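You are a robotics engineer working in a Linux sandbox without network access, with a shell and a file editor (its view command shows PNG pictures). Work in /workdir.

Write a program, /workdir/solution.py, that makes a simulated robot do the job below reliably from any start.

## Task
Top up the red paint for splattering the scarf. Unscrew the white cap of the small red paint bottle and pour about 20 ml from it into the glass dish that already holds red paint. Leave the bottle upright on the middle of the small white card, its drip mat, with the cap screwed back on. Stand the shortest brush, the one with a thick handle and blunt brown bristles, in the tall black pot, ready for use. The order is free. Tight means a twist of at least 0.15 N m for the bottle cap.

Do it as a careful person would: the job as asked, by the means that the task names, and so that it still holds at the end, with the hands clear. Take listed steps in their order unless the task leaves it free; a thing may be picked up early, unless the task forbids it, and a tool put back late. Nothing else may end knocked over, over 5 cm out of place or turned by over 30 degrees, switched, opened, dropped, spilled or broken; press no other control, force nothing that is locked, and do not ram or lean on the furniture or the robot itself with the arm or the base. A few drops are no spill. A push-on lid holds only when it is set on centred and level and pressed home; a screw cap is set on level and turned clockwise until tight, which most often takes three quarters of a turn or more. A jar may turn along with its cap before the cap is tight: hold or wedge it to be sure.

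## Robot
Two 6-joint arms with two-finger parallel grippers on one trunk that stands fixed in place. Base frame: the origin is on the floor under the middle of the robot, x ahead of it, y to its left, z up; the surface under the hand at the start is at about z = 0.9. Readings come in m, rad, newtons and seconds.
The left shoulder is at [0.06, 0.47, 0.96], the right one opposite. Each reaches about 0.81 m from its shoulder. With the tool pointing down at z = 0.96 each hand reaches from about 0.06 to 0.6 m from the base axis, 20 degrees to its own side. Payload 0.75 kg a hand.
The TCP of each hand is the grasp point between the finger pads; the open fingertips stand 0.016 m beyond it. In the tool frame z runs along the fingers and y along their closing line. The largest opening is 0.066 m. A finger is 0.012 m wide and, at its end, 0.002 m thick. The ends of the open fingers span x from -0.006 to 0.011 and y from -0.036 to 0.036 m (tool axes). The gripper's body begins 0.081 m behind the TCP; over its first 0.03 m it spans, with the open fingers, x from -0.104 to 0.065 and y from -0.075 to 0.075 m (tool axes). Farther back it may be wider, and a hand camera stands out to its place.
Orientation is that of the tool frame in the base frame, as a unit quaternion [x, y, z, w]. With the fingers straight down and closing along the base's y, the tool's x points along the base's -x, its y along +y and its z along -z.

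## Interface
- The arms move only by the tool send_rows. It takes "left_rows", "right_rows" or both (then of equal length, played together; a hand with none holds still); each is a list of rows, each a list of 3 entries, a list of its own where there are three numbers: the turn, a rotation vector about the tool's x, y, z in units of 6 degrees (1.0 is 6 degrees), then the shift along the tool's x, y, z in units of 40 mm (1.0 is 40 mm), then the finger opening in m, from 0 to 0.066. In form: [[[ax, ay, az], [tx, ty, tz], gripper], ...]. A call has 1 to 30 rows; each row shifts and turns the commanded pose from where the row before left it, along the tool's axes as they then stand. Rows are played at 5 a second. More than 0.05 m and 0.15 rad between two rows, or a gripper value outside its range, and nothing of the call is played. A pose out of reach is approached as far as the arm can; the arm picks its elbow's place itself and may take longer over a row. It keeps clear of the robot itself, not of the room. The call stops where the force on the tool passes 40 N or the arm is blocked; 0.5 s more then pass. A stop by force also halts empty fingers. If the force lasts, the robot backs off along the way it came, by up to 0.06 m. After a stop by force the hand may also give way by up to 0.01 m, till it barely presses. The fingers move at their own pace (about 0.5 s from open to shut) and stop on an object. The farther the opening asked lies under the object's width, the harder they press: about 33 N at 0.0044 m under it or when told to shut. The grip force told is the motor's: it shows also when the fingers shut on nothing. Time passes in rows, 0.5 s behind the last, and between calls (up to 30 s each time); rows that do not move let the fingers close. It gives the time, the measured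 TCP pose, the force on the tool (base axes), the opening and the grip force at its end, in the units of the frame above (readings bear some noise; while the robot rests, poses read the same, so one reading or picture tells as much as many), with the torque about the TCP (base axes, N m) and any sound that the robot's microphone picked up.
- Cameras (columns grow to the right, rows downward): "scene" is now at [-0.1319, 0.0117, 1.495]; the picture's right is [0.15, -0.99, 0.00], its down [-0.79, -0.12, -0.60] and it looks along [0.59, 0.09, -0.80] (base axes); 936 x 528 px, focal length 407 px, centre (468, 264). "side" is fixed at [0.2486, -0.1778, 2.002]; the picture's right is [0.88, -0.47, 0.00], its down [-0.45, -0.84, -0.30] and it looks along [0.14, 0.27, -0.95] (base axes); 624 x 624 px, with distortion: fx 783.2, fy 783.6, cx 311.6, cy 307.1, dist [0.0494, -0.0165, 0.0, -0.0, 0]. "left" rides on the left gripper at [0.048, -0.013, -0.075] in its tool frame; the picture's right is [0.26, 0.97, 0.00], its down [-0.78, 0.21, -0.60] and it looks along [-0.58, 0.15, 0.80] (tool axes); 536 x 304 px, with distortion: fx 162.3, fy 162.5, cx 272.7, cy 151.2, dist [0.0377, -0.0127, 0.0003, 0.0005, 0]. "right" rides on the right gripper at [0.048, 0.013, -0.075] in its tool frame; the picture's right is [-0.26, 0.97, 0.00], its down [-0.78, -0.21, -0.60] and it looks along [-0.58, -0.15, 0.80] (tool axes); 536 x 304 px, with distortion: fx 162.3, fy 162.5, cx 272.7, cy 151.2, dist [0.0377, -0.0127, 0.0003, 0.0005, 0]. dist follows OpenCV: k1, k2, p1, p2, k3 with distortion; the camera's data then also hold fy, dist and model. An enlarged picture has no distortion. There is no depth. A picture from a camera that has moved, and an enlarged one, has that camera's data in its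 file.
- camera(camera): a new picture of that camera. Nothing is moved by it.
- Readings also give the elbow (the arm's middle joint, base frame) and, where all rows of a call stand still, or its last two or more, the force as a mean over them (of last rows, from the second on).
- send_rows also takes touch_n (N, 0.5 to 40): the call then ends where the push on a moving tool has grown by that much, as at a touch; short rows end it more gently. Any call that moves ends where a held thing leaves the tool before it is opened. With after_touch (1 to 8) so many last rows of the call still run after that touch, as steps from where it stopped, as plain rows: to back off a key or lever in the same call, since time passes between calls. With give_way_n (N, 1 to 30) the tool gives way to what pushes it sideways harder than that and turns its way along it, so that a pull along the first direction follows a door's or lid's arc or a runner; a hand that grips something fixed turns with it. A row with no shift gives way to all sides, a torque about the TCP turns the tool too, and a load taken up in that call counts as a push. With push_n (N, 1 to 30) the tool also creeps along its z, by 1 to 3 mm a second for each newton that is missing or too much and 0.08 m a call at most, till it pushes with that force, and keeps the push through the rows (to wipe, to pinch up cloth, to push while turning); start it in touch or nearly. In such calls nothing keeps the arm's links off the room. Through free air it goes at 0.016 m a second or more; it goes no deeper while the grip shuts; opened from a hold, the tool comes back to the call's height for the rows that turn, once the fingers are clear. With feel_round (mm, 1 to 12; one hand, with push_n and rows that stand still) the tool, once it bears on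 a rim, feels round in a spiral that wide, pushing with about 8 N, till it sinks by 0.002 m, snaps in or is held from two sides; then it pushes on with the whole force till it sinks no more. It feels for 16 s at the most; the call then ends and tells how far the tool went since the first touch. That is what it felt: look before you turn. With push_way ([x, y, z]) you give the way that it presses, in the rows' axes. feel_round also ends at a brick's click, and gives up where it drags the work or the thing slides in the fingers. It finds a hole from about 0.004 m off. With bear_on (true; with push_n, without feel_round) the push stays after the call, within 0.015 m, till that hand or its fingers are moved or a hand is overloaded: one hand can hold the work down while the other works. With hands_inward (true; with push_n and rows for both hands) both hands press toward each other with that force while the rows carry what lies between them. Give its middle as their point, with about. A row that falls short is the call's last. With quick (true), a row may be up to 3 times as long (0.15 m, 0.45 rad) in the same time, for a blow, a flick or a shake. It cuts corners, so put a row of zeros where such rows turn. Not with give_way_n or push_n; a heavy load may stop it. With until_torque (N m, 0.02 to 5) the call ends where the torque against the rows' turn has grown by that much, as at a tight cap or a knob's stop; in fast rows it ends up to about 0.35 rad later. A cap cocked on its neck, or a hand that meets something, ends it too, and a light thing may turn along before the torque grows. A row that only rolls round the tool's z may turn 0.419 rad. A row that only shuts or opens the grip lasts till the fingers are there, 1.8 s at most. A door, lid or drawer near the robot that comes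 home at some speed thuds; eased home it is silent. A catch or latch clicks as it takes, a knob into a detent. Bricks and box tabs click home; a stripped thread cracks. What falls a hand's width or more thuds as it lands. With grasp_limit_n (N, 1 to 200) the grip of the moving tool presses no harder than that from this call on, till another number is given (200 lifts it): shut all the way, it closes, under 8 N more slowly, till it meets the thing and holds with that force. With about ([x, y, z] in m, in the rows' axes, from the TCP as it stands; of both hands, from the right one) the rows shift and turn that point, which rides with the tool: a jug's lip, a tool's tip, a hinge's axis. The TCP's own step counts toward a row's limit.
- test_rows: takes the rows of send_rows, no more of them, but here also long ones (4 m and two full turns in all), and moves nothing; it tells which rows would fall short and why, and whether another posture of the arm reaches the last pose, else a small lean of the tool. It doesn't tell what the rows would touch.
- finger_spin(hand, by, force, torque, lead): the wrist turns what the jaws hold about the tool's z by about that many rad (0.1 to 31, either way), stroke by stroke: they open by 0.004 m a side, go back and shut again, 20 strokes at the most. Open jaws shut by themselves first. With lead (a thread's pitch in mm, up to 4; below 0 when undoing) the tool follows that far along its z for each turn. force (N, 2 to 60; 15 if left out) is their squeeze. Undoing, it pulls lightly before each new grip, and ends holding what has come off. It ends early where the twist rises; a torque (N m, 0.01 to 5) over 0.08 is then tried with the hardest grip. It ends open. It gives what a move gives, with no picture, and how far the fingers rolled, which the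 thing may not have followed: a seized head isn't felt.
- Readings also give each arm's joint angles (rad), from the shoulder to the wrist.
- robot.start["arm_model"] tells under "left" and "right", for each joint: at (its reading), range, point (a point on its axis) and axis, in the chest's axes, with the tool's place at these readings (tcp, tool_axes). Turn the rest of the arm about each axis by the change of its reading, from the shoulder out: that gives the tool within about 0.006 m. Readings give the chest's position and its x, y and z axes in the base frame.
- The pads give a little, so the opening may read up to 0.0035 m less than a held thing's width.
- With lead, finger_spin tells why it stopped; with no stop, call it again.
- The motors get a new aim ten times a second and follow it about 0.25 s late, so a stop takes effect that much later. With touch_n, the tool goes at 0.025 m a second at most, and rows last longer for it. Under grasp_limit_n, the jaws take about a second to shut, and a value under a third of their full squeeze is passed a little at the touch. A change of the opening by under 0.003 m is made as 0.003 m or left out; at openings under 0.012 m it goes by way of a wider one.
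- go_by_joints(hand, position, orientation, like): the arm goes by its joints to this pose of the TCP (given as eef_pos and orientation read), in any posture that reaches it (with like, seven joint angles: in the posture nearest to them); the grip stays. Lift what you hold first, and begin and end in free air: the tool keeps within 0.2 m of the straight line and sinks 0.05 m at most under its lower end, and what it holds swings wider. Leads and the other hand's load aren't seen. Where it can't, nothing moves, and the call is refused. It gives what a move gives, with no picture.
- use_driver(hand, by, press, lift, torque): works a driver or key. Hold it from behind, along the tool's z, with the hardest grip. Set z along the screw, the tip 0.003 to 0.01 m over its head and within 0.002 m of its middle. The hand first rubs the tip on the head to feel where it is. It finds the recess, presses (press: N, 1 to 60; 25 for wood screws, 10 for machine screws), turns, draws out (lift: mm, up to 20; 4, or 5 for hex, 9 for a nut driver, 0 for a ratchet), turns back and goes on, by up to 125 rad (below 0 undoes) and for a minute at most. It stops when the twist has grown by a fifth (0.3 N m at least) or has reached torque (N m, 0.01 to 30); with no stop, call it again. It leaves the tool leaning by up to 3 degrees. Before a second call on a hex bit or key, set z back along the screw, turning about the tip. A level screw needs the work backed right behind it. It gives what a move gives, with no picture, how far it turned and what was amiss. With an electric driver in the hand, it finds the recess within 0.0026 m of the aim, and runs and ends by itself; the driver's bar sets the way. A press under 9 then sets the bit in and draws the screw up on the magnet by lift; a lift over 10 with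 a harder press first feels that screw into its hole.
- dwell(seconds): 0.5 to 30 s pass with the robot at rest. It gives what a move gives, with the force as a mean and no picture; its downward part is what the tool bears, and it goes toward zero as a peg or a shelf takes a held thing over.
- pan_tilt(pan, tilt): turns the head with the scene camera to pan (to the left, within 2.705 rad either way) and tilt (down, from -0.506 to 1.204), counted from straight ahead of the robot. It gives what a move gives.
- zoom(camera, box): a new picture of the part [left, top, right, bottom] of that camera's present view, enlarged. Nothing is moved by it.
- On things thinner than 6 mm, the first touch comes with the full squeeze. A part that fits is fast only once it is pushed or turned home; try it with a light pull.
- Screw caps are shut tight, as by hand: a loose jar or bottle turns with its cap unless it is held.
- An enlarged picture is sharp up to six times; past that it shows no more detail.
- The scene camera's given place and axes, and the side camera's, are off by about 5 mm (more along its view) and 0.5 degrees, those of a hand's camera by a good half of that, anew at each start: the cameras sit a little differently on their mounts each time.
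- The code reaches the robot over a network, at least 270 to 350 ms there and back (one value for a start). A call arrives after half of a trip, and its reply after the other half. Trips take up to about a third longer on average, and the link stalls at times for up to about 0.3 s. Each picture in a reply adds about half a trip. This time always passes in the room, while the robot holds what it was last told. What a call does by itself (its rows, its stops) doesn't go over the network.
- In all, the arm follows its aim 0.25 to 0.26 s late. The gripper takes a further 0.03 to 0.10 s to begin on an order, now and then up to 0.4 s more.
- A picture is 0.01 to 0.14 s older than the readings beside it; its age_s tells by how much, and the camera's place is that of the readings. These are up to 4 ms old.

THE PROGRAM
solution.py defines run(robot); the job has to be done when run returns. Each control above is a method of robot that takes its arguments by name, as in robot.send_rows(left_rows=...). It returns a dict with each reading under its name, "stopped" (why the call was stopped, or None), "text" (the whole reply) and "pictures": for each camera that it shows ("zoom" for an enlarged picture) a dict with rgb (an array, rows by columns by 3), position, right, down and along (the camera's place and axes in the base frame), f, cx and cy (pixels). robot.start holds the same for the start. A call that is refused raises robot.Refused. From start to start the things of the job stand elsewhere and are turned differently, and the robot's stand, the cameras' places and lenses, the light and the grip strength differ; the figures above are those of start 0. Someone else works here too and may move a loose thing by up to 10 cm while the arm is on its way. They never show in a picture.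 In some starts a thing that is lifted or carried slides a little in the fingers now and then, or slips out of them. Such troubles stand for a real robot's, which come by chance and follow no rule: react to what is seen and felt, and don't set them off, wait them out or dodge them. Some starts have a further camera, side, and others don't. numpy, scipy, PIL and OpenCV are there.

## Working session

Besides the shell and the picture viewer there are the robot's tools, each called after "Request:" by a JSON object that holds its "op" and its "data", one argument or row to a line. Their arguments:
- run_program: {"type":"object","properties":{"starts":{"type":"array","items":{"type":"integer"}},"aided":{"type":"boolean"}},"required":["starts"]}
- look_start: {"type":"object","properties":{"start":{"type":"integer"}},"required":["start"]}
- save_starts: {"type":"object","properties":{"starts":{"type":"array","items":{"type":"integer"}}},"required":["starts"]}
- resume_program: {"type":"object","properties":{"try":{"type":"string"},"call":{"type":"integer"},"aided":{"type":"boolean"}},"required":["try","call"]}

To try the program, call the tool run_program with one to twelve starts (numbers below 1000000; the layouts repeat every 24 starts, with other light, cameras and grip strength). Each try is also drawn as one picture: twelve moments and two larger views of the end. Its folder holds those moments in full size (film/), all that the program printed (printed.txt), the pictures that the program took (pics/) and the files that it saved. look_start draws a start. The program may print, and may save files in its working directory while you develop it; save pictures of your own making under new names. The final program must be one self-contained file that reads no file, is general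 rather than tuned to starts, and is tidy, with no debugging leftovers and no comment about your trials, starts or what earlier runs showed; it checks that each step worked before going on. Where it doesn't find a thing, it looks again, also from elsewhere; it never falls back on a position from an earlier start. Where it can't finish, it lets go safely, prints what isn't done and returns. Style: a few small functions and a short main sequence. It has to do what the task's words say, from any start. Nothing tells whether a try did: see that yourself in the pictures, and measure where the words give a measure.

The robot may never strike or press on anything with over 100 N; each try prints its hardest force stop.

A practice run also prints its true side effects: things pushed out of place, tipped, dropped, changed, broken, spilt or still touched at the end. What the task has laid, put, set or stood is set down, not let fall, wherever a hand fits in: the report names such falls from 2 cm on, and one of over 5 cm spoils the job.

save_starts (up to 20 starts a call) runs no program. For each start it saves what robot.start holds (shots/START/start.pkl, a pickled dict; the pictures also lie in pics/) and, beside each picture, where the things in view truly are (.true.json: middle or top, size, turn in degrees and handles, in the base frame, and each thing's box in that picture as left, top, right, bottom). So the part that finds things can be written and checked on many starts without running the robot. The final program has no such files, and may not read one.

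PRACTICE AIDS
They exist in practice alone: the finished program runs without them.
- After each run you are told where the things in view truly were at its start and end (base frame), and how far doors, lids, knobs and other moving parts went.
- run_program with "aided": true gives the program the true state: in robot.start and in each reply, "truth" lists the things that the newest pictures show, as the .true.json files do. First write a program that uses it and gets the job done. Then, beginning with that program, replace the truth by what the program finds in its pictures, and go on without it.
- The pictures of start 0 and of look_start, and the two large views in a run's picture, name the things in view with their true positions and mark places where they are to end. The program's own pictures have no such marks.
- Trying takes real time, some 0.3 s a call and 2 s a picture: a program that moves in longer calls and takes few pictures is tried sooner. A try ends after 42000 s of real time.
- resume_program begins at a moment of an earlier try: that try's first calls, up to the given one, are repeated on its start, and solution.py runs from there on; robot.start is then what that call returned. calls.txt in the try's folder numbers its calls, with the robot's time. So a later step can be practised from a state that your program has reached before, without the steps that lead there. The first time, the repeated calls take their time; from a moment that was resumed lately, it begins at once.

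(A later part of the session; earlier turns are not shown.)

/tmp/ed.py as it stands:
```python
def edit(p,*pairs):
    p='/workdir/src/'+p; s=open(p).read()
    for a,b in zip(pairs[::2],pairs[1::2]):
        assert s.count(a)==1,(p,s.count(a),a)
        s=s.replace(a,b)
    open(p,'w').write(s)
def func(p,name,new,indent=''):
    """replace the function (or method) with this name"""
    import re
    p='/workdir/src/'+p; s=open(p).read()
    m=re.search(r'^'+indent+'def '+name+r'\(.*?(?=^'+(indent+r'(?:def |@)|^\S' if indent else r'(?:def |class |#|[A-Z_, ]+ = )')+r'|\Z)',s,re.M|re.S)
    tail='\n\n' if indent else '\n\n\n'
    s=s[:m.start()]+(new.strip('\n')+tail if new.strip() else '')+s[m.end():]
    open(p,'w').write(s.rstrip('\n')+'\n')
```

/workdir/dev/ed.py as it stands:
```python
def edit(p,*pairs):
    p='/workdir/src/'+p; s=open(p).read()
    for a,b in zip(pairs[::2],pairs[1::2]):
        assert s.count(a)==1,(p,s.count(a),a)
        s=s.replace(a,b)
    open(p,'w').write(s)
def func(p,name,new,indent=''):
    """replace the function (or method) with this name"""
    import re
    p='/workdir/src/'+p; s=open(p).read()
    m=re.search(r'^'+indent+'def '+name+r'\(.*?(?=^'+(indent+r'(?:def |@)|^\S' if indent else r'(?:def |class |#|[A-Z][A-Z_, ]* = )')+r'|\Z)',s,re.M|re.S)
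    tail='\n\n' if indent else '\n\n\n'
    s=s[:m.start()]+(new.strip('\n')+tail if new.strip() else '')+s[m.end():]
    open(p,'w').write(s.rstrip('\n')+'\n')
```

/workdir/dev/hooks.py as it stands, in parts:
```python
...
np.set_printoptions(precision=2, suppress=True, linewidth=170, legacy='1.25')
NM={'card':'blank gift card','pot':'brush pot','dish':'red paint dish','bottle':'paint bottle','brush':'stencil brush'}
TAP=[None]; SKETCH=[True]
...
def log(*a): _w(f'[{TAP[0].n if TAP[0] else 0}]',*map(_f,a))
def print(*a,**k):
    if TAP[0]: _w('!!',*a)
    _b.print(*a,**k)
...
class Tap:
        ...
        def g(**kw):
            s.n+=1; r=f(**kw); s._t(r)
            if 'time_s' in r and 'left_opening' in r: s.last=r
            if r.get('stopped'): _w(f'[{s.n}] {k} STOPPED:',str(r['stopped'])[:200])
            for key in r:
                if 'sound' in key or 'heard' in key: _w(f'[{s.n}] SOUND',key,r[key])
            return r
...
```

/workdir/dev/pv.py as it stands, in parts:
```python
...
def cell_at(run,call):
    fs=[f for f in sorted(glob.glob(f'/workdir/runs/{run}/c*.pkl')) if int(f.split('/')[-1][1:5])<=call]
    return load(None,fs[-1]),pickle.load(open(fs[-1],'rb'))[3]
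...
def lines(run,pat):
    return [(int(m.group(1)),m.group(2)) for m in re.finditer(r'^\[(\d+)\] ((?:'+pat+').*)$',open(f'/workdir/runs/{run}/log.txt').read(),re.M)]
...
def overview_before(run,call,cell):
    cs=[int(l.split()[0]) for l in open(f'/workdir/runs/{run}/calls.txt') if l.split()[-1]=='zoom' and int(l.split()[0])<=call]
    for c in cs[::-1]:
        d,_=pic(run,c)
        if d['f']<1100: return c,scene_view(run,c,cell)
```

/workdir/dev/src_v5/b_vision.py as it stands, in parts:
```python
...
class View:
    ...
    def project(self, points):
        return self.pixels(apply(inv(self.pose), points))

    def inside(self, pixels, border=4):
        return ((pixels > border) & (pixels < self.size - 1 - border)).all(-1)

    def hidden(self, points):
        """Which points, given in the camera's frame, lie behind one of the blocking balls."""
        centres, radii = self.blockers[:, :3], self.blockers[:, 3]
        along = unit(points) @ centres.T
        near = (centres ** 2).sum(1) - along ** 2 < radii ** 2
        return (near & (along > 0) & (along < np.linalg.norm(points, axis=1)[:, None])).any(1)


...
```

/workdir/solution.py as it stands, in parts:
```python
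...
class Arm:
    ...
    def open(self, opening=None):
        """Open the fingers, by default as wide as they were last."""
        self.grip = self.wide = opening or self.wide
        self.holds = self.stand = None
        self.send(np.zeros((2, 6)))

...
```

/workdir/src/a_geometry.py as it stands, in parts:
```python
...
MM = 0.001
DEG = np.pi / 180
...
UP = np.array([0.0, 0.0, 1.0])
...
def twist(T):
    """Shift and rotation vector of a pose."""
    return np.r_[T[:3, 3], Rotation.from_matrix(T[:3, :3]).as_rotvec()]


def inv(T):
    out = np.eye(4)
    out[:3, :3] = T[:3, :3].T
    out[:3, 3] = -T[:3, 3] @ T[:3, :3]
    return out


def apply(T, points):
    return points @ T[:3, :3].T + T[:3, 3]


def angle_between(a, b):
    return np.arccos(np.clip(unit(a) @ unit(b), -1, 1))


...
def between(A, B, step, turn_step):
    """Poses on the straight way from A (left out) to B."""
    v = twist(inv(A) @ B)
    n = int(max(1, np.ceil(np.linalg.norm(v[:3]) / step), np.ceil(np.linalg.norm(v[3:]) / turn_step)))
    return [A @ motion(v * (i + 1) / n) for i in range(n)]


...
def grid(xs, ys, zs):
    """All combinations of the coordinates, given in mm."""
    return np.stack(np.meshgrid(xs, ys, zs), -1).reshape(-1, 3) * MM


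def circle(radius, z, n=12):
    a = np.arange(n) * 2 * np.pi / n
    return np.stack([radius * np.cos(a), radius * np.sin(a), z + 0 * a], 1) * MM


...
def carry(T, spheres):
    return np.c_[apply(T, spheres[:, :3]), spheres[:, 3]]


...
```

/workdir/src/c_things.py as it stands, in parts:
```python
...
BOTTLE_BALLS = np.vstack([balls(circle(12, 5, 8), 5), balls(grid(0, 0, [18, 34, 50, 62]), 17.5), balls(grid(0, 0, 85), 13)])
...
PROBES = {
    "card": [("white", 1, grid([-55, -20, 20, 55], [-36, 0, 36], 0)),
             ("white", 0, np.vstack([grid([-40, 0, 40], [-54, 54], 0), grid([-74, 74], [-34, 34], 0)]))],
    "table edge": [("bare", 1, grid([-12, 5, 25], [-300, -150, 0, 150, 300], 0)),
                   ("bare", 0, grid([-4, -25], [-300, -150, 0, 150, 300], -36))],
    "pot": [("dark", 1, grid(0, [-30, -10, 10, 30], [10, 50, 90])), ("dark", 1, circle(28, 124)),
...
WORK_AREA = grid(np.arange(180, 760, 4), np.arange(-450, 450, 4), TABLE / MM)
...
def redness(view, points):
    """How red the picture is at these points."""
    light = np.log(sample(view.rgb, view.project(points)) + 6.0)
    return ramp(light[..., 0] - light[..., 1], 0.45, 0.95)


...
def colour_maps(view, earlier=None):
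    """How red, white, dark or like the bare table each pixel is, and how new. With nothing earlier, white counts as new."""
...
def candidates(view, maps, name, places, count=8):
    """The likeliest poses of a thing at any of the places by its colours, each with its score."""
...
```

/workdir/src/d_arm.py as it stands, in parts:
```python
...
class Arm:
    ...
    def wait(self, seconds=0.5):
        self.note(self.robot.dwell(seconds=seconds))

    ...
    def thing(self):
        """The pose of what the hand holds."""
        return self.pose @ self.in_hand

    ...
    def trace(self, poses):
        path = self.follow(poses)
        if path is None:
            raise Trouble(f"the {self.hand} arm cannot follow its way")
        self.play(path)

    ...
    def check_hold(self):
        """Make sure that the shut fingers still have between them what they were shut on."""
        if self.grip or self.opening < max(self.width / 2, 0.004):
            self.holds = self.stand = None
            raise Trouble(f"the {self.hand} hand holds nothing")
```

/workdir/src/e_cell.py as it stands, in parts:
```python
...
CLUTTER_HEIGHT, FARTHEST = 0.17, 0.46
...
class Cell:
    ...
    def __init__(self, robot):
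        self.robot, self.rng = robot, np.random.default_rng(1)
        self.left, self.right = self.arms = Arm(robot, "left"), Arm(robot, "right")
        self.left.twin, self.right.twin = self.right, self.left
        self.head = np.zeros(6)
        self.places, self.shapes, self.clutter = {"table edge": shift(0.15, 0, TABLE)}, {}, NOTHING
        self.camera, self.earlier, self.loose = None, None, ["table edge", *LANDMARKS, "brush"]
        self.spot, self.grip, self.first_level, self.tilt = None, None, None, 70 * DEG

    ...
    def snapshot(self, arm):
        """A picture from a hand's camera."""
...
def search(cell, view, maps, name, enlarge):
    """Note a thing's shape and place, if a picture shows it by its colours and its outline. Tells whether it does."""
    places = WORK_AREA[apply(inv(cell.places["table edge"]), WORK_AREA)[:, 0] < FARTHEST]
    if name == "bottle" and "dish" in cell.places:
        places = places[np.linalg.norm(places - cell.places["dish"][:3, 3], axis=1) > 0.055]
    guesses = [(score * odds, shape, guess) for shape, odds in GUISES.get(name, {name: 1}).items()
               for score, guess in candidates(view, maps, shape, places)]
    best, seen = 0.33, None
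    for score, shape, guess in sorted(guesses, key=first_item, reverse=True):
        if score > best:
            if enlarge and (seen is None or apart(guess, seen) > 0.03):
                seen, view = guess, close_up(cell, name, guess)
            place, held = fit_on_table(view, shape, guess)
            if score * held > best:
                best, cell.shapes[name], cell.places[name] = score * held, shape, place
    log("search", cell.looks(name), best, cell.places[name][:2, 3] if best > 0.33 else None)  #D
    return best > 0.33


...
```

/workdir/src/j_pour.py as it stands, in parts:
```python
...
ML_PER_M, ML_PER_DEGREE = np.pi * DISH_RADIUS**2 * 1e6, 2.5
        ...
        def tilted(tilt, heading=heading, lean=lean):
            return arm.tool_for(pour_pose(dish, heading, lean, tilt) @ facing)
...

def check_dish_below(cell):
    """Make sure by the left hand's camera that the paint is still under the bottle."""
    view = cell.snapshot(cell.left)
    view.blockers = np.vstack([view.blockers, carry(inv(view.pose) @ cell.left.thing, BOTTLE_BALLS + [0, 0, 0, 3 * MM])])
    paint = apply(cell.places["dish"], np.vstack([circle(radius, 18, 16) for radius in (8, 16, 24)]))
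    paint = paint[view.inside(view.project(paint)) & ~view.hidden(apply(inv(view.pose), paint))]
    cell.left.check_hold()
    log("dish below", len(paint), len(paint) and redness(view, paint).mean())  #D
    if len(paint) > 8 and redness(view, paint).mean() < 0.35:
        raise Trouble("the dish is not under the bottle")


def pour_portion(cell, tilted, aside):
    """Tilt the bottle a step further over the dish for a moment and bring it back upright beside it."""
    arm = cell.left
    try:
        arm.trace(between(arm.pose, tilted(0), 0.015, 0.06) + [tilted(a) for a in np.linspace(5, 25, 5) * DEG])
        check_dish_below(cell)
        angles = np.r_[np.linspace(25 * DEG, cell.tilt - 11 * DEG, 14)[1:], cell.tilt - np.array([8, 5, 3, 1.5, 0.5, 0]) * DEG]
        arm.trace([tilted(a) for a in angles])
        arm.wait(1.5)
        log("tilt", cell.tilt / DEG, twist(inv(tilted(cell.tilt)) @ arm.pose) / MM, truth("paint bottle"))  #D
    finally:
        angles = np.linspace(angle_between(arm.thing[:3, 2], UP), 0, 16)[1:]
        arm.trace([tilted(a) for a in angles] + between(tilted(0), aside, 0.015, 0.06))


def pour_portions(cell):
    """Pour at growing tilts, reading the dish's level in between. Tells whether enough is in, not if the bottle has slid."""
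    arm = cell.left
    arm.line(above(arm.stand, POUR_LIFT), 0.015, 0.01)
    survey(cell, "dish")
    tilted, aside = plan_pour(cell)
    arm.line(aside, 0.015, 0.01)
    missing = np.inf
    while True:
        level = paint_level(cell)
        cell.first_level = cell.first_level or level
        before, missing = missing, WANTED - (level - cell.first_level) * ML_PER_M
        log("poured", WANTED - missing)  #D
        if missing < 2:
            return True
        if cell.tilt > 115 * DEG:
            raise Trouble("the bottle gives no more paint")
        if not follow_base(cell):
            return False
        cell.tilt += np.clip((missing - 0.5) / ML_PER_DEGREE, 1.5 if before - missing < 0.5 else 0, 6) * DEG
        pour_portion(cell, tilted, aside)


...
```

```bash
cd /workdir/dev; cp -r ../src src_v6; cat > e40.py <<'E'
from ed import *
func('j_pour.py','check_dish_below','''
def dish_below(cell):
    """Whether the left hand's camera shows the paint under the bottle. Glare pales it, so as much red as last time will do."""
    view = cell.snapshot(cell.left)
    view.blockers = np.vstack([view.blockers, carry(inv(view.pose) @ cell.left.thing, BOTTLE_BALLS + [0, 0, 0, 3 * MM])])
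    paint = apply(cell.places["dish"], np.vstack([circle(radius, z) for radius in (12, 24) for z in (4, 8)]))
    paint = paint[view.inside(view.project(paint)) & ~view.hidden(apply(inv(view.pose), paint))]
    cell.left.check_hold()
    before, cell.red_below = cell.red_below, redness(view, paint).mean() if len(paint) > 8 else 1
    log("dish below", len(paint), cell.red_below)  #D
    return cell.red_below > min(0.35, before - 0.1)
''')
func('j_pour.py','pour_portion','''
def pour_portion(cell, tilted, aside, tilt):
    """Tilt the bottle this far over the dish for a moment and bring it back upright beside it."""
    arm = cell.left
    try:
        arm.trace(between(arm.pose, tilted(0), 0.015, 0.06) + [tilted(a) for a in np.linspace(5, 45, 9) * DEG])
        if dish_below(cell):
            cell.tilt = tilt
            angles = np.r_[np.linspace(45 * DEG, tilt - 11 * DEG, 10)[1:], tilt - np.array([8, 5, 3, 1.5, 0.5, 0]) * DEG]
            arm.trace([tilted(a) for a in angles])
            arm.wait(1.5)
            log("tilt", cell.tilt / DEG, twist(inv(tilted(cell.tilt)) @ arm.pose) / MM, truth("paint bottle"))  #D
    finally:
        angles = np.linspace(angle_between(arm.thing[:3, 2], UP), 0, 16)[1:]
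        arm.trace([tilted(a) for a in angles] + between(tilted(0), aside, 0.015, 0.06))
''')
edit('j_pour.py','''        cell.tilt += np.clip((missing - 0.5) / ML_PER_DEGREE, 1.5 if before - missing < 0.5 else 0, 6) * DEG
        pour_portion(cell, tilted, aside)''','''        further = np.clip((missing - 0.5) / ML_PER_DEGREE, 1.5 if before - missing < 0.5 else 0, 6) * DEG
        pour_portion(cell, tilted, aside, cell.tilt + further)''')
edit('e_cell.py','''self.spot, self.grip, self.first_level, self.tilt = None, None, None, 70 * DEG''','''self.spot, self.grip = None, None
        self.first_level, self.tilt, self.red_below = None, 70 * DEG, 1''',
'''    places = WORK_AREA[apply(inv(cell.places["table edge"]), WORK_AREA)[:, 0] < FARTHEST]
''','''    inset = apply(inv(cell.places["table edge"]), WORK_AREA)[:, 0]
    places = WORK_AREA[(inset > -0.02) & (inset < FARTHEST)]
''')
E
python e40.py
cat > t39.py <<'E'
"""card candidates and fits on the overviews of finished runs"""
from pv import *
import sys
from multiprocessing import Pool
VAR={'old':PROBES['card'],
'new':[("white", 1, grid([-59, -51, -20, 20, 51, 59], [-40, -32, 0, 32, 40], 0)),
       ("white", 0, np.vstack([grid([-45, 0, 45], [-58, -50, 50, 58], 0), grid([-77, -69, 69, 77], [-34, 0, 34], 0)]))],
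'new2':[("white", 1, grid([-59, -51, 51, 59], [-36, -18, 0, 18, 36], 0)),("white", 1, grid([-50, -25, 0, 25, 50], [-40, -32, 32, 40], 0)),
       ("white", 0, np.vstack([grid([-45, 0, 45], [-58, -50, 50, 58], 0), grid([-77, -69, 69, 77], [-34, 0, 34], 0)]))]}
def one(run):
    out=[]
    try:
        L=lines(run,'search card')
        cell,truth=cell_at(run,9999); t=truth['blank gift card']
        for c,txt in L[1:]:
            try: oc,v=overview_before(run,c,cell)
            except Exception as e: continue
            maps=colour_maps(v); inset = apply(inv(cell.places["table edge"]), WORK_AREA)[:, 0]
            places = WORK_AREA[(inset > -0.02) & (inset < FARTHEST)]
            row=[]
            for k,p in VAR.items():
                PROBES['card']=p; cs=candidates(v,maps,'card',places,2); s,g=cs[0]
                row+=[s,np.hypot(*(g[:2,3]-t['centre'][:2]))/MM,abs((np.degrees(np.arctan2(g[1,0],g[0,0]))-t['yaw']+90)%180-90),cs[1][0]]
            out.append((run,c,row,txt))
    except Exception as e: print(run,repr(e))
    return out
runs=sorted(p.split('/')[-1] for n in sys.argv[1:] for p in glob.glob(f'/workdir/runs/{n}_start*'))
R=sum(Pool(8).map(one,runs),[])
A=np.array([r[2] for r in R]); print(len(A))
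for q in (0,5,50,95,100): print(q,np.percentile(A,q,axis=0))
for r in R:
    if max(r[2][1::4])>8: print(r[0],r[1],np.array(r[2]),r[3])
E
nproc; time python t39.py 037 040
```

```text
2
123
0 [0.79 1.   0.   0.65 0.77 1.   0.   0.6  0.76 1.   0.   0.6 ]
5 [0.87 3.06 0.   0.66 0.86 1.   0.   0.6  0.79 1.   0.   0.6 ]
50 [1.   8.06 0.   0.71 0.98 4.12 0.   0.6  0.95 4.12 0.   0.6 ]
95 [ 1.   12.04  6.    0.76  1.    8.54  0.    0.61  1.    8.54  0.    0.6 ]
100 [ 1.   13.    6.    0.87  1.   11.    0.    0.64  1.   12.04  0.    0.6 ]
037_start26 74 [1.   9.43 0.   0.76 0.99 4.12 0.   0.6  0.95 4.12 0.   0.6 ] search card 0.9999 [0.428 0.006]
037_start26 94 [1.   9.43 0.   0.76 0.99 4.12 0.   0.6  0.96 4.12 0.   0.6 ] search card 0.9999 [0.428 0.006]
037_start26 155 [1.   9.43 0.   0.74 0.99 4.12 0.   0.6  0.95 4.12 0.   0.6 ] search card 0.9881 [0.427 0.006]
037_start26 166 [1.   9.43 0.   0.74 0.99 4.12 0.   0.6  0.95 4.12 0.   0.6 ] search card 0.9881 [0.427 0.006]
037_start26 226 [1.   9.43 0.   0.74 0.99 1.   0.   0.6  0.96 1.   0.   0.6 ] search card 0.9881 [0.427 0.006]
037_start26 285 [0.92 9.43 0.   0.76 0.93 5.   0.   0.64 0.93 5.   0.   0.6 ] search card 0.8543 [0.427 0.006]
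037_start26 880 [0.92 9.43 0.   0.76 0.93 5.   0.   0.6  0.93 5.   0.   0.6 ] search card 0.8762 [0.427 0.006]
037_start26 931 [ 0.86 13.    0.    0.76  0.84  5.    0.    0.6   0.77  4.12  0.    0.6 ] search card 0.7998 [0.427 0.006]
037_start27 69 [ 1.   12.04  0.    0.69  0.98  8.54  0.    0.6   0.96  8.06  0.    0.6 ] search card 0.998 [0.427 0.102]
037_start27 85 [ 1.   12.04  0.    0.69  0.98  8.54  0.    0.6   0.96  8.06  0.    0.6 ] search card 0.998 [0.427 0.102]
037_start27 136 [ 1.   12.04  0.    0.69  0.98  8.54  0.    0.6   0.95  8.06  0.    0.6 ] search card 0.998 [0.427 0.102]
037_start27 194 [ 1.   12.04  0.    0.69  0.98  8.54  0.    0.6   0.96  8.06  0.    0.6 ] search card 0.998 [0.427 0.102]
037_start27 249 [ 1.   12.04  0.    0.7   1.    8.54  0.    0.6   1.    8.54  0.    0.6 ] search card 0.998 [0.427 0.102]
037_start27 584 [ 1.   12.04  0.    0.7   1.    8.54  0.    0.6   1.    8.54  0.    0.6 ] search card 0.998 [0.427 0.102]
037_start27 636 [ 1.   12.04  0.    0.77  0.89  8.06  0.    0.6   0.79 12.04  0.    0.6 ] search card 0.9477 [0.427 0.102]
037_start28 71 [1.   8.06 0.   0.73 0.97 5.   0.   0.6  0.93 8.54 0.   0.6 ] search card 0.998 [0.429 0.105]
037_start28 86 [1.   8.06 0.   0.73 0.97 5.   0.   0.6  0.93 8.54 0.   0.6 ] search card 0.998 [0.429 0.105]
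037_start28 143 [1.   8.06 0.   0.73 0.97 5.   0.   0.6  0.93 8.54 0.   0.6 ] search card 0.998 [0.429 0.105]
037_start28 200 [1.   8.06 0.   0.73 0.97 5.   0.   0.6  0.93 8.54 0.   0.6 ] search card 0.9861 [0.429 0.105]
037_start28 254 [1.   8.06 0.   0.73 1.   5.   0.   0.6  1.   5.   0.   0.6 ] search card 0.998 [0.429 0.105]
037_start28 938 [1.   8.06 0.   0.73 1.   5.   0.   0.6  1.   5.   0.   0.6 ] search card 0.998 [0.429 0.105]
037_start28 997 [0.91 8.06 0.   0.69 0.85 8.54 0.   0.6  0.81 8.54 0.   0.6 ] search card 0.8589 [0.429 0.105]
037_start29 471 [ 0.96 10.63  0.    0.87  0.93  1.    0.    0.6   0.93  1.    0.    0.6 ] search card 0.9376 [ 0.425 -0.09 ]
040_start30 75 [1.   9.85 0.   0.73 0.98 5.   0.   0.6  0.94 6.4  0.   0.6 ] search card 0.9999 [0.421 0.01 ]
040_start30 95 [1.   9.85 0.   0.73 0.97 5.   0.   0.6  0.94 6.4  0.   0.6 ] search card 0.9998 [0.421 0.01 ]
040_start30 157 [1.   9.85 0.   0.72 0.97 5.   0.   0.61 0.94 5.   0.   0.6 ] search card 0.9999 [0.421 0.01 ]
040_start30 218 [1.   9.85 0.   0.72 0.97 5.   0.   0.6  0.94 6.4  0.   0.6 ] search card 0.9999 [0.421 0.01 ]
040_start30 278 [1.   9.85 0.   0.71 1.   5.   0.   0.6  1.   5.   0.   0.6 ] search card 0.9999 [0.421 0.01 ]
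040_start30 525 [1.   9.85 0.   0.71 1.   5.   0.   0.6  1.   5.   0.   0.6 ] search card 0.9999 [0.421 0.01 ]
040_start31 79 [1.   8.54 0.   0.71 0.98 4.12 0.   0.6  0.96 4.12 0.   0.6 ] search card 0.9984 [ 0.479 -0.085]
040_start31 95 [1.   8.54 0.   0.71 0.98 4.12 0.   0.6  0.96 4.12 0.   0.6 ] search card 0.9984 [ 0.479 -0.085]
040_start31 149 [1.   8.54 0.   0.7  0.97 4.12 0.   0.6  0.96 4.12 0.   0.6 ] search card 0.9865 [ 0.479 -0.085]
040_start31 203 [1.   8.54 0.   0.7  0.97 4.12 0.   0.6  0.96 4.12 0.   0.6 ] search card 0.9984 [ 0.479 -0.085]
040_start31 263 [1.   8.54 0.   0.72 0.95 9.43 0.   0.6  0.95 9.43 0.   0.6 ] search card 0.9152 [ 0.479 -0.085]
040_start31 536 [0.93 8.54 0.   0.65 0.91 4.12 0.   0.6  0.87 4.12 0.   0.6 ] search card 0.8883 [ 0.479 -0.085]
040_start32 76 [ 1.   12.04  0.    0.69  0.98  5.    0.    0.6   0.94  6.4   0.    0.6 ] search card 1 [0.422 0.008]
040_start32 94 [ 1.   12.04  0.    0.69  0.98  5.    0.    0.6   0.94  6.4   0.    0.6 ] search card 0.9881 [0.422 0.008]
040_start32 153 [ 1.   12.04  0.    0.69  0.98  5.    0.    0.6   0.94  6.4   0.    0.6 ] search card 1 [0.422 0.008]
040_start32 513 [ 0.87 12.04  0.    0.7   0.84  6.4   0.    0.6   0.77  1.    0.    0.6 ] search card 0.8311 [0.422 0.008]
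040_start33 176 [1.   9.22 0.   0.74 0.98 5.39 0.   0.6  0.95 5.39 0.   0.6 ] search card 0.9854 [ 0.523 -0.141]
040_start33 610 [ 0.88 10.82  0.    0.7   0.89  5.39  0.    0.61  0.85  2.24  0.    0.6 ] search card 0.8167 [ 0.523 -0.141]
040_start34 591 [0.81 9.43 0.   0.67 0.86 4.12 0.   0.6  0.83 5.   0.   0.6 ] search card 0.743 [ 0.424 -0.09 ]
040_start36 565 [0.97 9.43 0.   0.68 0.91 4.12 0.   0.6  0.93 4.12 0.   0.6 ] search card 0.9264 [ 0.524 -0.09 ]
040_start37 73 [1.   9.85 0.   0.76 0.99 6.4  0.   0.6  0.98 6.4  0.   0.6 ] search card 0.9979 [0.421 0.111]
040_start37 88 [1.   9.85 0.   0.76 0.98 6.4  0.   0.6  0.98 6.4  0.   0.6 ] search card 0.9979 [0.421 0.111]
040_start37 144 [1.   9.85 0.   0.76 0.98 6.4  0.   0.6  0.97 6.4  0.   0.6 ] search card 0.9979 [0.421 0.111]
040_start37 198 [1.   9.85 0.   0.76 0.99 6.4  0.   0.6  0.98 6.4  0.   0.6 ] search card 0.9979 [0.421 0.111]
040_start37 253 [1.   9.85 0.   0.7  1.   5.   0.   0.6  1.   5.   0.   0.6 ] search card 0.9979 [0.421 0.111]
040_start37 514 [1.   9.85 0.   0.7  1.   5.   0.   0.6  1.   5.   0.   0.6 ] search card 0.9979 [0.421 0.111]
040_start37 564 [0.91 9.   0.   0.74 0.89 5.   0.   0.6  0.85 1.   0.   0.6 ] search card 0.8384 [0.421 0.111]
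040_start38 79 [1.   8.54 0.   0.69 0.99 5.   0.   0.6  0.96 3.   0.   0.6 ] search card 0.9984 [ 0.431 -0.086]
040_start38 96 [1.   8.54 0.   0.69 0.99 5.   0.   0.6  0.96 3.   0.   0.6 ] search card 0.9984 [ 0.431 -0.086]
040_start38 153 [1.   8.54 0.   0.69 0.99 5.   0.   0.6  0.96 3.   0.   0.6 ] search card 0.9984 [ 0.431 -0.086]
040_start38 218 [1.   8.54 0.   0.77 0.94 3.   0.   0.6  0.94 3.   0.   0.6 ] search card 0.9152 [ 0.431 -0.086]
040_start38 484 [1.   8.54 0.   0.76 0.93 8.06 0.   0.61 0.93 8.06 0.   0.6 ] search card 0.927 [ 0.431 -0.086]
040_start38 541 [0.91 5.   0.   0.71 0.91 8.06 0.   0.6  0.81 5.   0.   0.6 ] search card 0.87 [ 0.431 -0.086]
040_start39 74 [1.   4.12 0.   0.7  0.99 4.12 0.   0.6  0.97 8.06 0.   0.6 ] search card 0.9981 [ 0.426 -0.097]
040_start39 202 [1.   8.06 6.   0.7  0.93 8.54 0.   0.6  0.93 8.54 0.   0.6 ] search card 0.9624 [ 0.426 -0.097]
040_start39 444 [1.   8.06 6.   0.7  0.93 8.54 0.   0.6  0.93 8.54 0.   0.6 ] search card 0.9505 [ 0.426 -0.097]
040_start39 507 [0.85 6.4  0.   0.66 0.89 8.06 0.   0.6  0.81 8.06 0.   0.6 ] search card 0.7916 [ 0.427 -0.097]
040_start40 68 [1.   9.43 0.   0.73 0.99 1.   0.   0.6  0.97 1.   0.   0.6 ] search card 0.998 [0.426 0.109]
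040_start40 84 [1.   9.43 0.   0.73 0.99 1.   0.   0.6  0.97 1.   0.   0.6 ] search card 0.998 [0.426 0.109]
040_start40 142 [1.   9.43 0.   0.76 0.99 1.   0.   0.6  0.97 1.   0.   0.6 ] search card 0.986 [0.426 0.109]
040_start40 196 [1.   9.43 0.   0.73 0.99 1.   0.   0.6  0.97 1.   0.   0.6 ] search card 0.998 [0.426 0.109]
040_start40 254 [1.   9.43 0.   0.8  1.   4.12 0.   0.6  1.   4.12 0.   0.6 ] search card 0.998 [0.426 0.109]
040_start40 486 [1.   9.43 0.   0.81 1.   4.12 0.   0.6  1.   4.12 0.   0.6 ] search card 0.998 [0.426 0.109]
040_start40 551 [0.94 9.43 0.   0.69 0.93 4.12 0.   0.6  0.91 4.12 0.   0.6 ] search card 0.8798 [0.426 0.109]
040_start41 641 [ 0.88  4.12  0.    0.81  0.82 11.    0.    0.6   0.77 11.    0.    0.6 ] search card 0.7982 [0.431 0.012]
real	2m51.269s
user	5m22.652s
sys	0m9.881s
```

```bash
cd /workdir/dev; python - <<'E'
from ed import *
edit('c_things.py','''[("white", 1, grid([-55, -20, 20, 55], [-36, 0, 36], 0)),
             ("white", 0, np.vstack([grid([-40, 0, 40], [-54, 54], 0), grid([-74, 74], [-34, 34], 0)]))]''',
'''[("white", 1, grid([-59, -51, -20, 20, 51, 59], [-40, -32, 0, 32, 40], 0)),
             ("white", 0, np.vstack([grid([-45, 0, 45], [-58, -50, 50, 58], 0), grid([-77, -69, 69, 77], [-34, 0, 34], 0)]))]''')
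E
cd ..; python dev/build.py; python -c "import ast;ast.parse(open('solution.py').read())"
```

```text
(no output)
```

Request:
{"op": "run_program", "data": {
  "starts": [42,43,44,45,46,47,48,49,50,51,52,53],
  "aided": true
}}

```text
start 42: the program ran to its end; ended at 1086 s after 624 calls; force stops 0; side effects: stencil brush on the floor; stencil brush was dropped, not set down; picture: runs/042_start42/film.png
truly, at the start (base frame, m): paint bottle middle [0.501, 0.0, 0.948], turned -90.0 degrees; red paint dish middle [0.392, 0.15, 0.918], turned 113.0 degrees; blank gift card middle [0.425, 0.01, 0.9], turned 0.0 degrees; stencil brush middle [0.306, -0.052, 0.907], turned 90.0 degrees; brush pot middle [0.478, -0.153, 0.962], turned 17.0 degrees
truly, at the end (base frame, m): paint bottle middle [0.423, 0.011, 0.948], turned -100.0 degrees; red paint dish middle [0.392, 0.15, 0.918], turned 113.0 degrees; blank gift card middle [0.425, 0.01, 0.9], turned 0.0 degrees; stencil brush middle [0.244, -0.042, 0.048], turned 6.0 degrees; brush pot middle [0.478, -0.153, 0.962], turned 17.0 degrees
stand_brush: the right arm was stopped (stopped in row 10 (right hand): the held thing left the tool; the commanded pose is now the measured one)
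stand_brush: the right hand holds nothing
stand_brush: there is no room to take the brush
stand_brush: there is no room to take the brush
stand_brush: there is no room to take the brush
open_bottle: the bottle is not where it was
Not done: standing the brush in the pot

start 43: the program ran to its end; ended at 971 s after 533 calls; force stops 0; side effects: none; picture: runs/042_start43/film.png
truly, at the start (base frame, m): paint bottle middle [0.501, -0.05, 0.948], turned -90.0 degrees; red paint dish middle [0.504, 0.139, 0.918], turned -167.0 degrees; blank gift card middle [0.425, -0.04, 0.9], turned 0.0 degrees; stencil brush middle [0.405, -0.264, 0.907], turned -56.0 degrees; brush pot middle [0.589, -0.057, 0.962], turned -89.0 degrees; bottle cap middle [0.502, -0.05, 0.988], turned -90.0 degrees
truly, at the end (base frame, m): paint bottle middle [0.425, -0.04, 0.948], turned 27.0 degrees; red paint dish middle [0.504, 0.139, 0.918], turned -167.0 degrees; blank gift card middle [0.425, -0.04, 0.9], turned 0.0 degrees; stencil brush middle [0.595, -0.055, 0.977], turned 26.0 degrees; brush pot middle [0.589, -0.057, 0.962], turned -89.0 degrees
The job is done.

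start 44: the program ran to its end; ended at 1255 s after 708 calls; force stops 1, the hardest at 40 N; side effects: something was spilt; picture: runs/042_start44/film.png
truly, at the start (base frame, m): paint bottle middle [0.551, -0.15, 0.948], turned -90.0 degrees; red paint dish middle [0.471, 0.089, 0.918], turned 86.0 degrees; blank gift card middle [0.475, -0.14, 0.9], turned 0.0 degrees; stencil brush middle [0.406, -0.352, 0.907], turned -90.0 degrees; brush pot middle [0.495, -0.258, 0.962], turned -4.0 degrees; bottle cap middle [0.552, -0.15, 0.988], turned -90.0 degrees
truly, at the end (base frame, m): paint bottle middle [0.476, -0.14, 0.948], turned -96.0 degrees; red paint dish middle [0.471, 0.09, 0.918], turned 86.0 degrees; blank gift card middle [0.475, -0.14, 0.9], turned 0.0 degrees; stencil brush middle [0.505, -0.249, 0.98], turned 59.0 degrees; brush pot middle [0.495, -0.258, 0.962], turned -4.0 degrees
stand_brush: the right arm was stopped (stopped in row 6 (right hand): the held thing left the tool; the commanded pose is now the measured one)
close_bottle: the cap went on crooked
The job is done.

start 45: the program ran to its end; ended at 948 s after 554 calls; force stops 0; side effects: none; picture: runs/042_start45/film.png
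truly, at the start (base frame, m): paint bottle middle [0.551, -0.05, 0.948], turned -90.0 degrees; red paint dish middle [0.581, 0.053, 0.918], turned 147.0 degrees; blank gift card middle [0.475, -0.04, 0.9], turned 0.0 degrees; stencil brush middle [0.345, -0.166, 0.907], turned -52.0 degrees; brush pot middle [0.649, -0.083, 0.962], turned 124.0 degrees; bottle cap middle [0.552, -0.05, 0.988], turned -90.0 degrees
truly, at the end (base frame, m): paint bottle middle [0.473, -0.039, 0.948], turned -137.0 degrees; red paint dish middle [0.581, 0.053, 0.918], turned 147.0 degrees; blank gift card middle [0.475, -0.04, 0.9], turned 0.0 degrees; stencil brush middle [0.634, -0.098, 0.982], turned -142.0 degrees; brush pot middle [0.649, -0.083, 0.962], turned 124.0 degrees
stand_brush: the brush is not where it was
The job is done.

start 46: the program ran to its end; ended at 1260 s after 725 calls; force stops 0; side effects: none; picture: runs/042_start46/film.png
truly, at the start (base frame, m): paint bottle middle [0.551, -0.1, 0.948], turned -90.0 degrees; red paint dish middle [0.541, 0.099, 0.918], turned -80.0 degrees; blank gift card middle [0.475, -0.09, 0.9], turned 0.0 degrees; stencil brush middle [0.482, -0.237, 0.907], turned -98.0 degrees; brush pot middle [0.575, -0.197, 0.962], turned 75.0 degrees; bottle cap middle [0.552, -0.1, 0.988], turned -90.0 degrees
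truly, at the end (base frame, m): paint bottle middle [0.474, -0.09, 0.948], turned -134.0 degrees; red paint dish middle [0.541, 0.099, 0.918], turned -80.0 degrees; blank gift card middle [0.475, -0.09, 0.9], turned 0.0 degrees; stencil brush middle [0.586, -0.191, 0.979], turned 20.0 degrees; brush pot middle [0.575, -0.197, 0.962], turned 75.0 degrees
open_bottle: the right arm was stopped (stopped in row 9 (right hand): the held thing left the tool; the commanded pose is now the measured one)
open_bottle: the left hand missed the bottle
The job is done.

start 47: the program ran to its end; ended at 935 s after 501 calls; force stops 0; side effects: none; picture: runs/042_start47/film.png
truly, at the start (base frame, m): paint bottle middle [0.501, -0.1, 0.948], turned -90.0 degrees; red paint dish middle [0.449, 0.143, 0.918], turned -40.0 degrees; blank gift card middle [0.425, -0.09, 0.9], turned 0.0 degrees; stencil brush middle [0.303, -0.118, 0.907], turned -76.0 degrees; brush pot middle [0.516, -0.207, 0.962], turned 133.0 degrees; bottle cap middle [0.502, -0.1, 0.988], turned -90.0 degrees
truly, at the end (base frame, m): paint bottle middle [0.422, -0.091, 0.948], turned 45.0 degrees; red paint dish middle [0.449, 0.143, 0.918], turned -40.0 degrees; blank gift card middle [0.425, -0.09, 0.9], turned 0.0 degrees; stencil brush middle [0.531, -0.204, 0.98], turned 6.0 degrees; brush pot middle [0.516, -0.207, 0.962], turned 133.0 degrees
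The job is done.

start 48: the program ran to its end; ended at 1034 s after 585 calls; force stops 0; side effects: none; picture: runs/042_start48/film.png
truly, at the start (base frame, m): paint bottle middle [0.501, 0.1, 0.948], turned -90.0 degrees; red paint dish middle [0.494, 0.255, 0.918], turned 154.0 degrees; blank gift card middle [0.425, 0.11, 0.9], turned 0.0 degrees; stencil brush middle [0.272, 0.103, 0.907], turned 101.0 degrees; brush pot middle [0.448, -0.097, 0.962], turned -63.0 degrees; bottle cap middle [0.502, 0.1, 0.988], turned -90.0 degrees
truly, at the end (base frame, m): paint bottle middle [0.422, 0.107, 0.948], turned -85.0 degrees; red paint dish middle [0.494, 0.255, 0.918], turned 154.0 degrees; blank gift card middle [0.425, 0.11, 0.9], turned 0.0 degrees; stencil brush middle [0.46, -0.09, 0.979], turned 31.0 degrees; brush pot middle [0.448, -0.097, 0.962], turned -63.0 degrees
The job is done.

start 49: the program ran to its end; ended at 990 s after 540 calls; force stops 0; side effects: none; picture: runs/042_start49/film.png
truly, at the start (base frame, m): paint bottle middle [0.501, -0.1, 0.948], turned -90.0 degrees; red paint dish middle [0.369, 0.02, 0.918], turned -17.0 degrees; blank gift card middle [0.425, -0.09, 0.9], turned 0.0 degrees; stencil brush middle [0.336, -0.234, 0.907], turned -80.0 degrees; brush pot middle [0.443, -0.308, 0.962], turned 169.0 degrees; bottle cap middle [0.502, -0.1, 0.988], turned -90.0 degrees
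truly, at the end (base frame, m): paint bottle middle [0.423, -0.089, 0.948], turned -78.0 degrees; red paint dish middle [0.369, 0.02, 0.918], turned -17.0 degrees; blank gift card middle [0.425, -0.09, 0.9], turned 0.0 degrees; stencil brush middle [0.465, -0.247, 0.979], turned -6.0 degrees; brush pot middle [0.454, -0.242, 0.962], turned 173.0 degrees
The job is done.

start 50: the program ran to its end; ended at 1063 s after 610 calls; force stops 0; side effects: none; picture: runs/042_start50/film.png
truly, at the start (base frame, m): paint bottle middle [0.501, 0.0, 0.948], turned -90.0 degrees; red paint dish middle [0.442, 0.129, 0.918], turned -6.0 degrees; blank gift card middle [0.425, 0.01, 0.9], turned 0.0 degrees; stencil brush middle [0.307, 0.02, 0.907], turned -57.0 degrees; brush pot middle [0.452, -0.152, 0.962], turned -10.0 degrees
truly, at the end (base frame, m): paint bottle middle [0.417, 0.003, 0.948], turned -112.0 degrees; red paint dish middle [0.442, 0.129, 0.918], turned -6.0 degrees; blank gift card middle [0.416, 0.003, 0.9], turned 1.0 degrees; stencil brush middle [0.465, -0.15, 0.979], turned 20.0 degrees; brush pot middle [0.452, -0.152, 0.962], turned -10.0 degrees
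stand_brush: the right arm was stopped (stopped in row 9 (right hand): the held thing left the tool; the commanded pose is now the measured one)
The job is done.

start 51: the program ran to its end; ended at 944 s after 538 calls; force stops 0; side effects: none; picture: runs/042_start51/film.png
truly, at the start (base frame, m): paint bottle middle [0.501, 0.1, 0.948], turned -90.0 degrees; red paint dish middle [0.508, 0.249, 0.918], turned 75.0 degrees; blank gift card middle [0.425, 0.11, 0.9], turned 0.0 degrees; stencil brush middle [0.385, -0.101, 0.907], turned 84.0 degrees; brush pot middle [0.485, -0.062, 0.962], turned 82.0 degrees; bottle cap middle [0.502, 0.1, 0.988], turned -90.0 degrees
truly, at the end (base frame, m): paint bottle middle [0.425, 0.11, 0.948], turned -124.0 degrees; red paint dish middle [0.508, 0.249, 0.918], turned 75.0 degrees; blank gift card middle [0.425, 0.11, 0.9], turned 0.0 degrees; stencil brush middle [0.5, -0.061, 0.98], turned 11.0 degrees; brush pot middle [0.485, -0.062, 0.962], turned 82.0 degrees
stand_brush: the brush is not where it was
The job is done.

start 52: the program ran to its end; ended at 949 s after 525 calls; force stops 0; side effects: none; picture: runs/042_start52/film.png
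truly, at the start (base frame, m): paint bottle middle [0.501, 0.1, 0.948], turned -90.0 degrees; red paint dish middle [0.571, 0.157, 0.918], turned -167.0 degrees; blank gift card middle [0.425, 0.11, 0.9], turned 0.0 degrees; stencil brush middle [0.327, -0.108, 0.907], turned 80.0 degrees; brush pot middle [0.478, -0.041, 0.962], turned -53.0 degrees; bottle cap middle [0.502, 0.1, 0.988], turned -90.0 degrees
truly, at the end (base frame, m): paint bottle middle [0.424, 0.11, 0.948], turned -103.0 degrees; red paint dish middle [0.571, 0.157, 0.918], turned -167.0 degrees; blank gift card middle [0.425, 0.11, 0.9], turned 0.0 degrees; stencil brush middle [0.488, -0.035, 0.978], turned 17.0 degrees; brush pot middle [0.478, -0.041, 0.962], turned -53.0 degrees
The job is done.

start 53: the program ran to its end; ended at 900 s after 511 calls; force stops 0; side effects: none; picture: runs/042_start53/film.png
truly, at the start (base frame, m): paint bottle middle [0.501, -0.1, 0.948], turned -90.0 degrees; red paint dish middle [0.455, 0.106, 0.918], turned -177.0 degrees; blank gift card middle [0.425, -0.09, 0.9], turned 0.0 degrees; stencil brush middle [0.286, -0.13, 0.907], turned -91.0 degrees; brush pot middle [0.606, -0.131, 0.962], turned 43.0 degrees; bottle cap middle [0.502, -0.1, 0.988], turned -90.0 degrees
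truly, at the end (base frame, m): paint bottle middle [0.423, -0.09, 0.948], turned -81.0 degrees; red paint dish middle [0.455, 0.106, 0.918], turned -177.0 degrees; blank gift card middle [0.425, -0.09, 0.9], turned 0.0 degrees; stencil brush middle [0.601, -0.138, 0.977], turned -156.0 degrees; brush pot middle [0.606, -0.131, 0.962], turned 43.0 degrees
The job is done.
```

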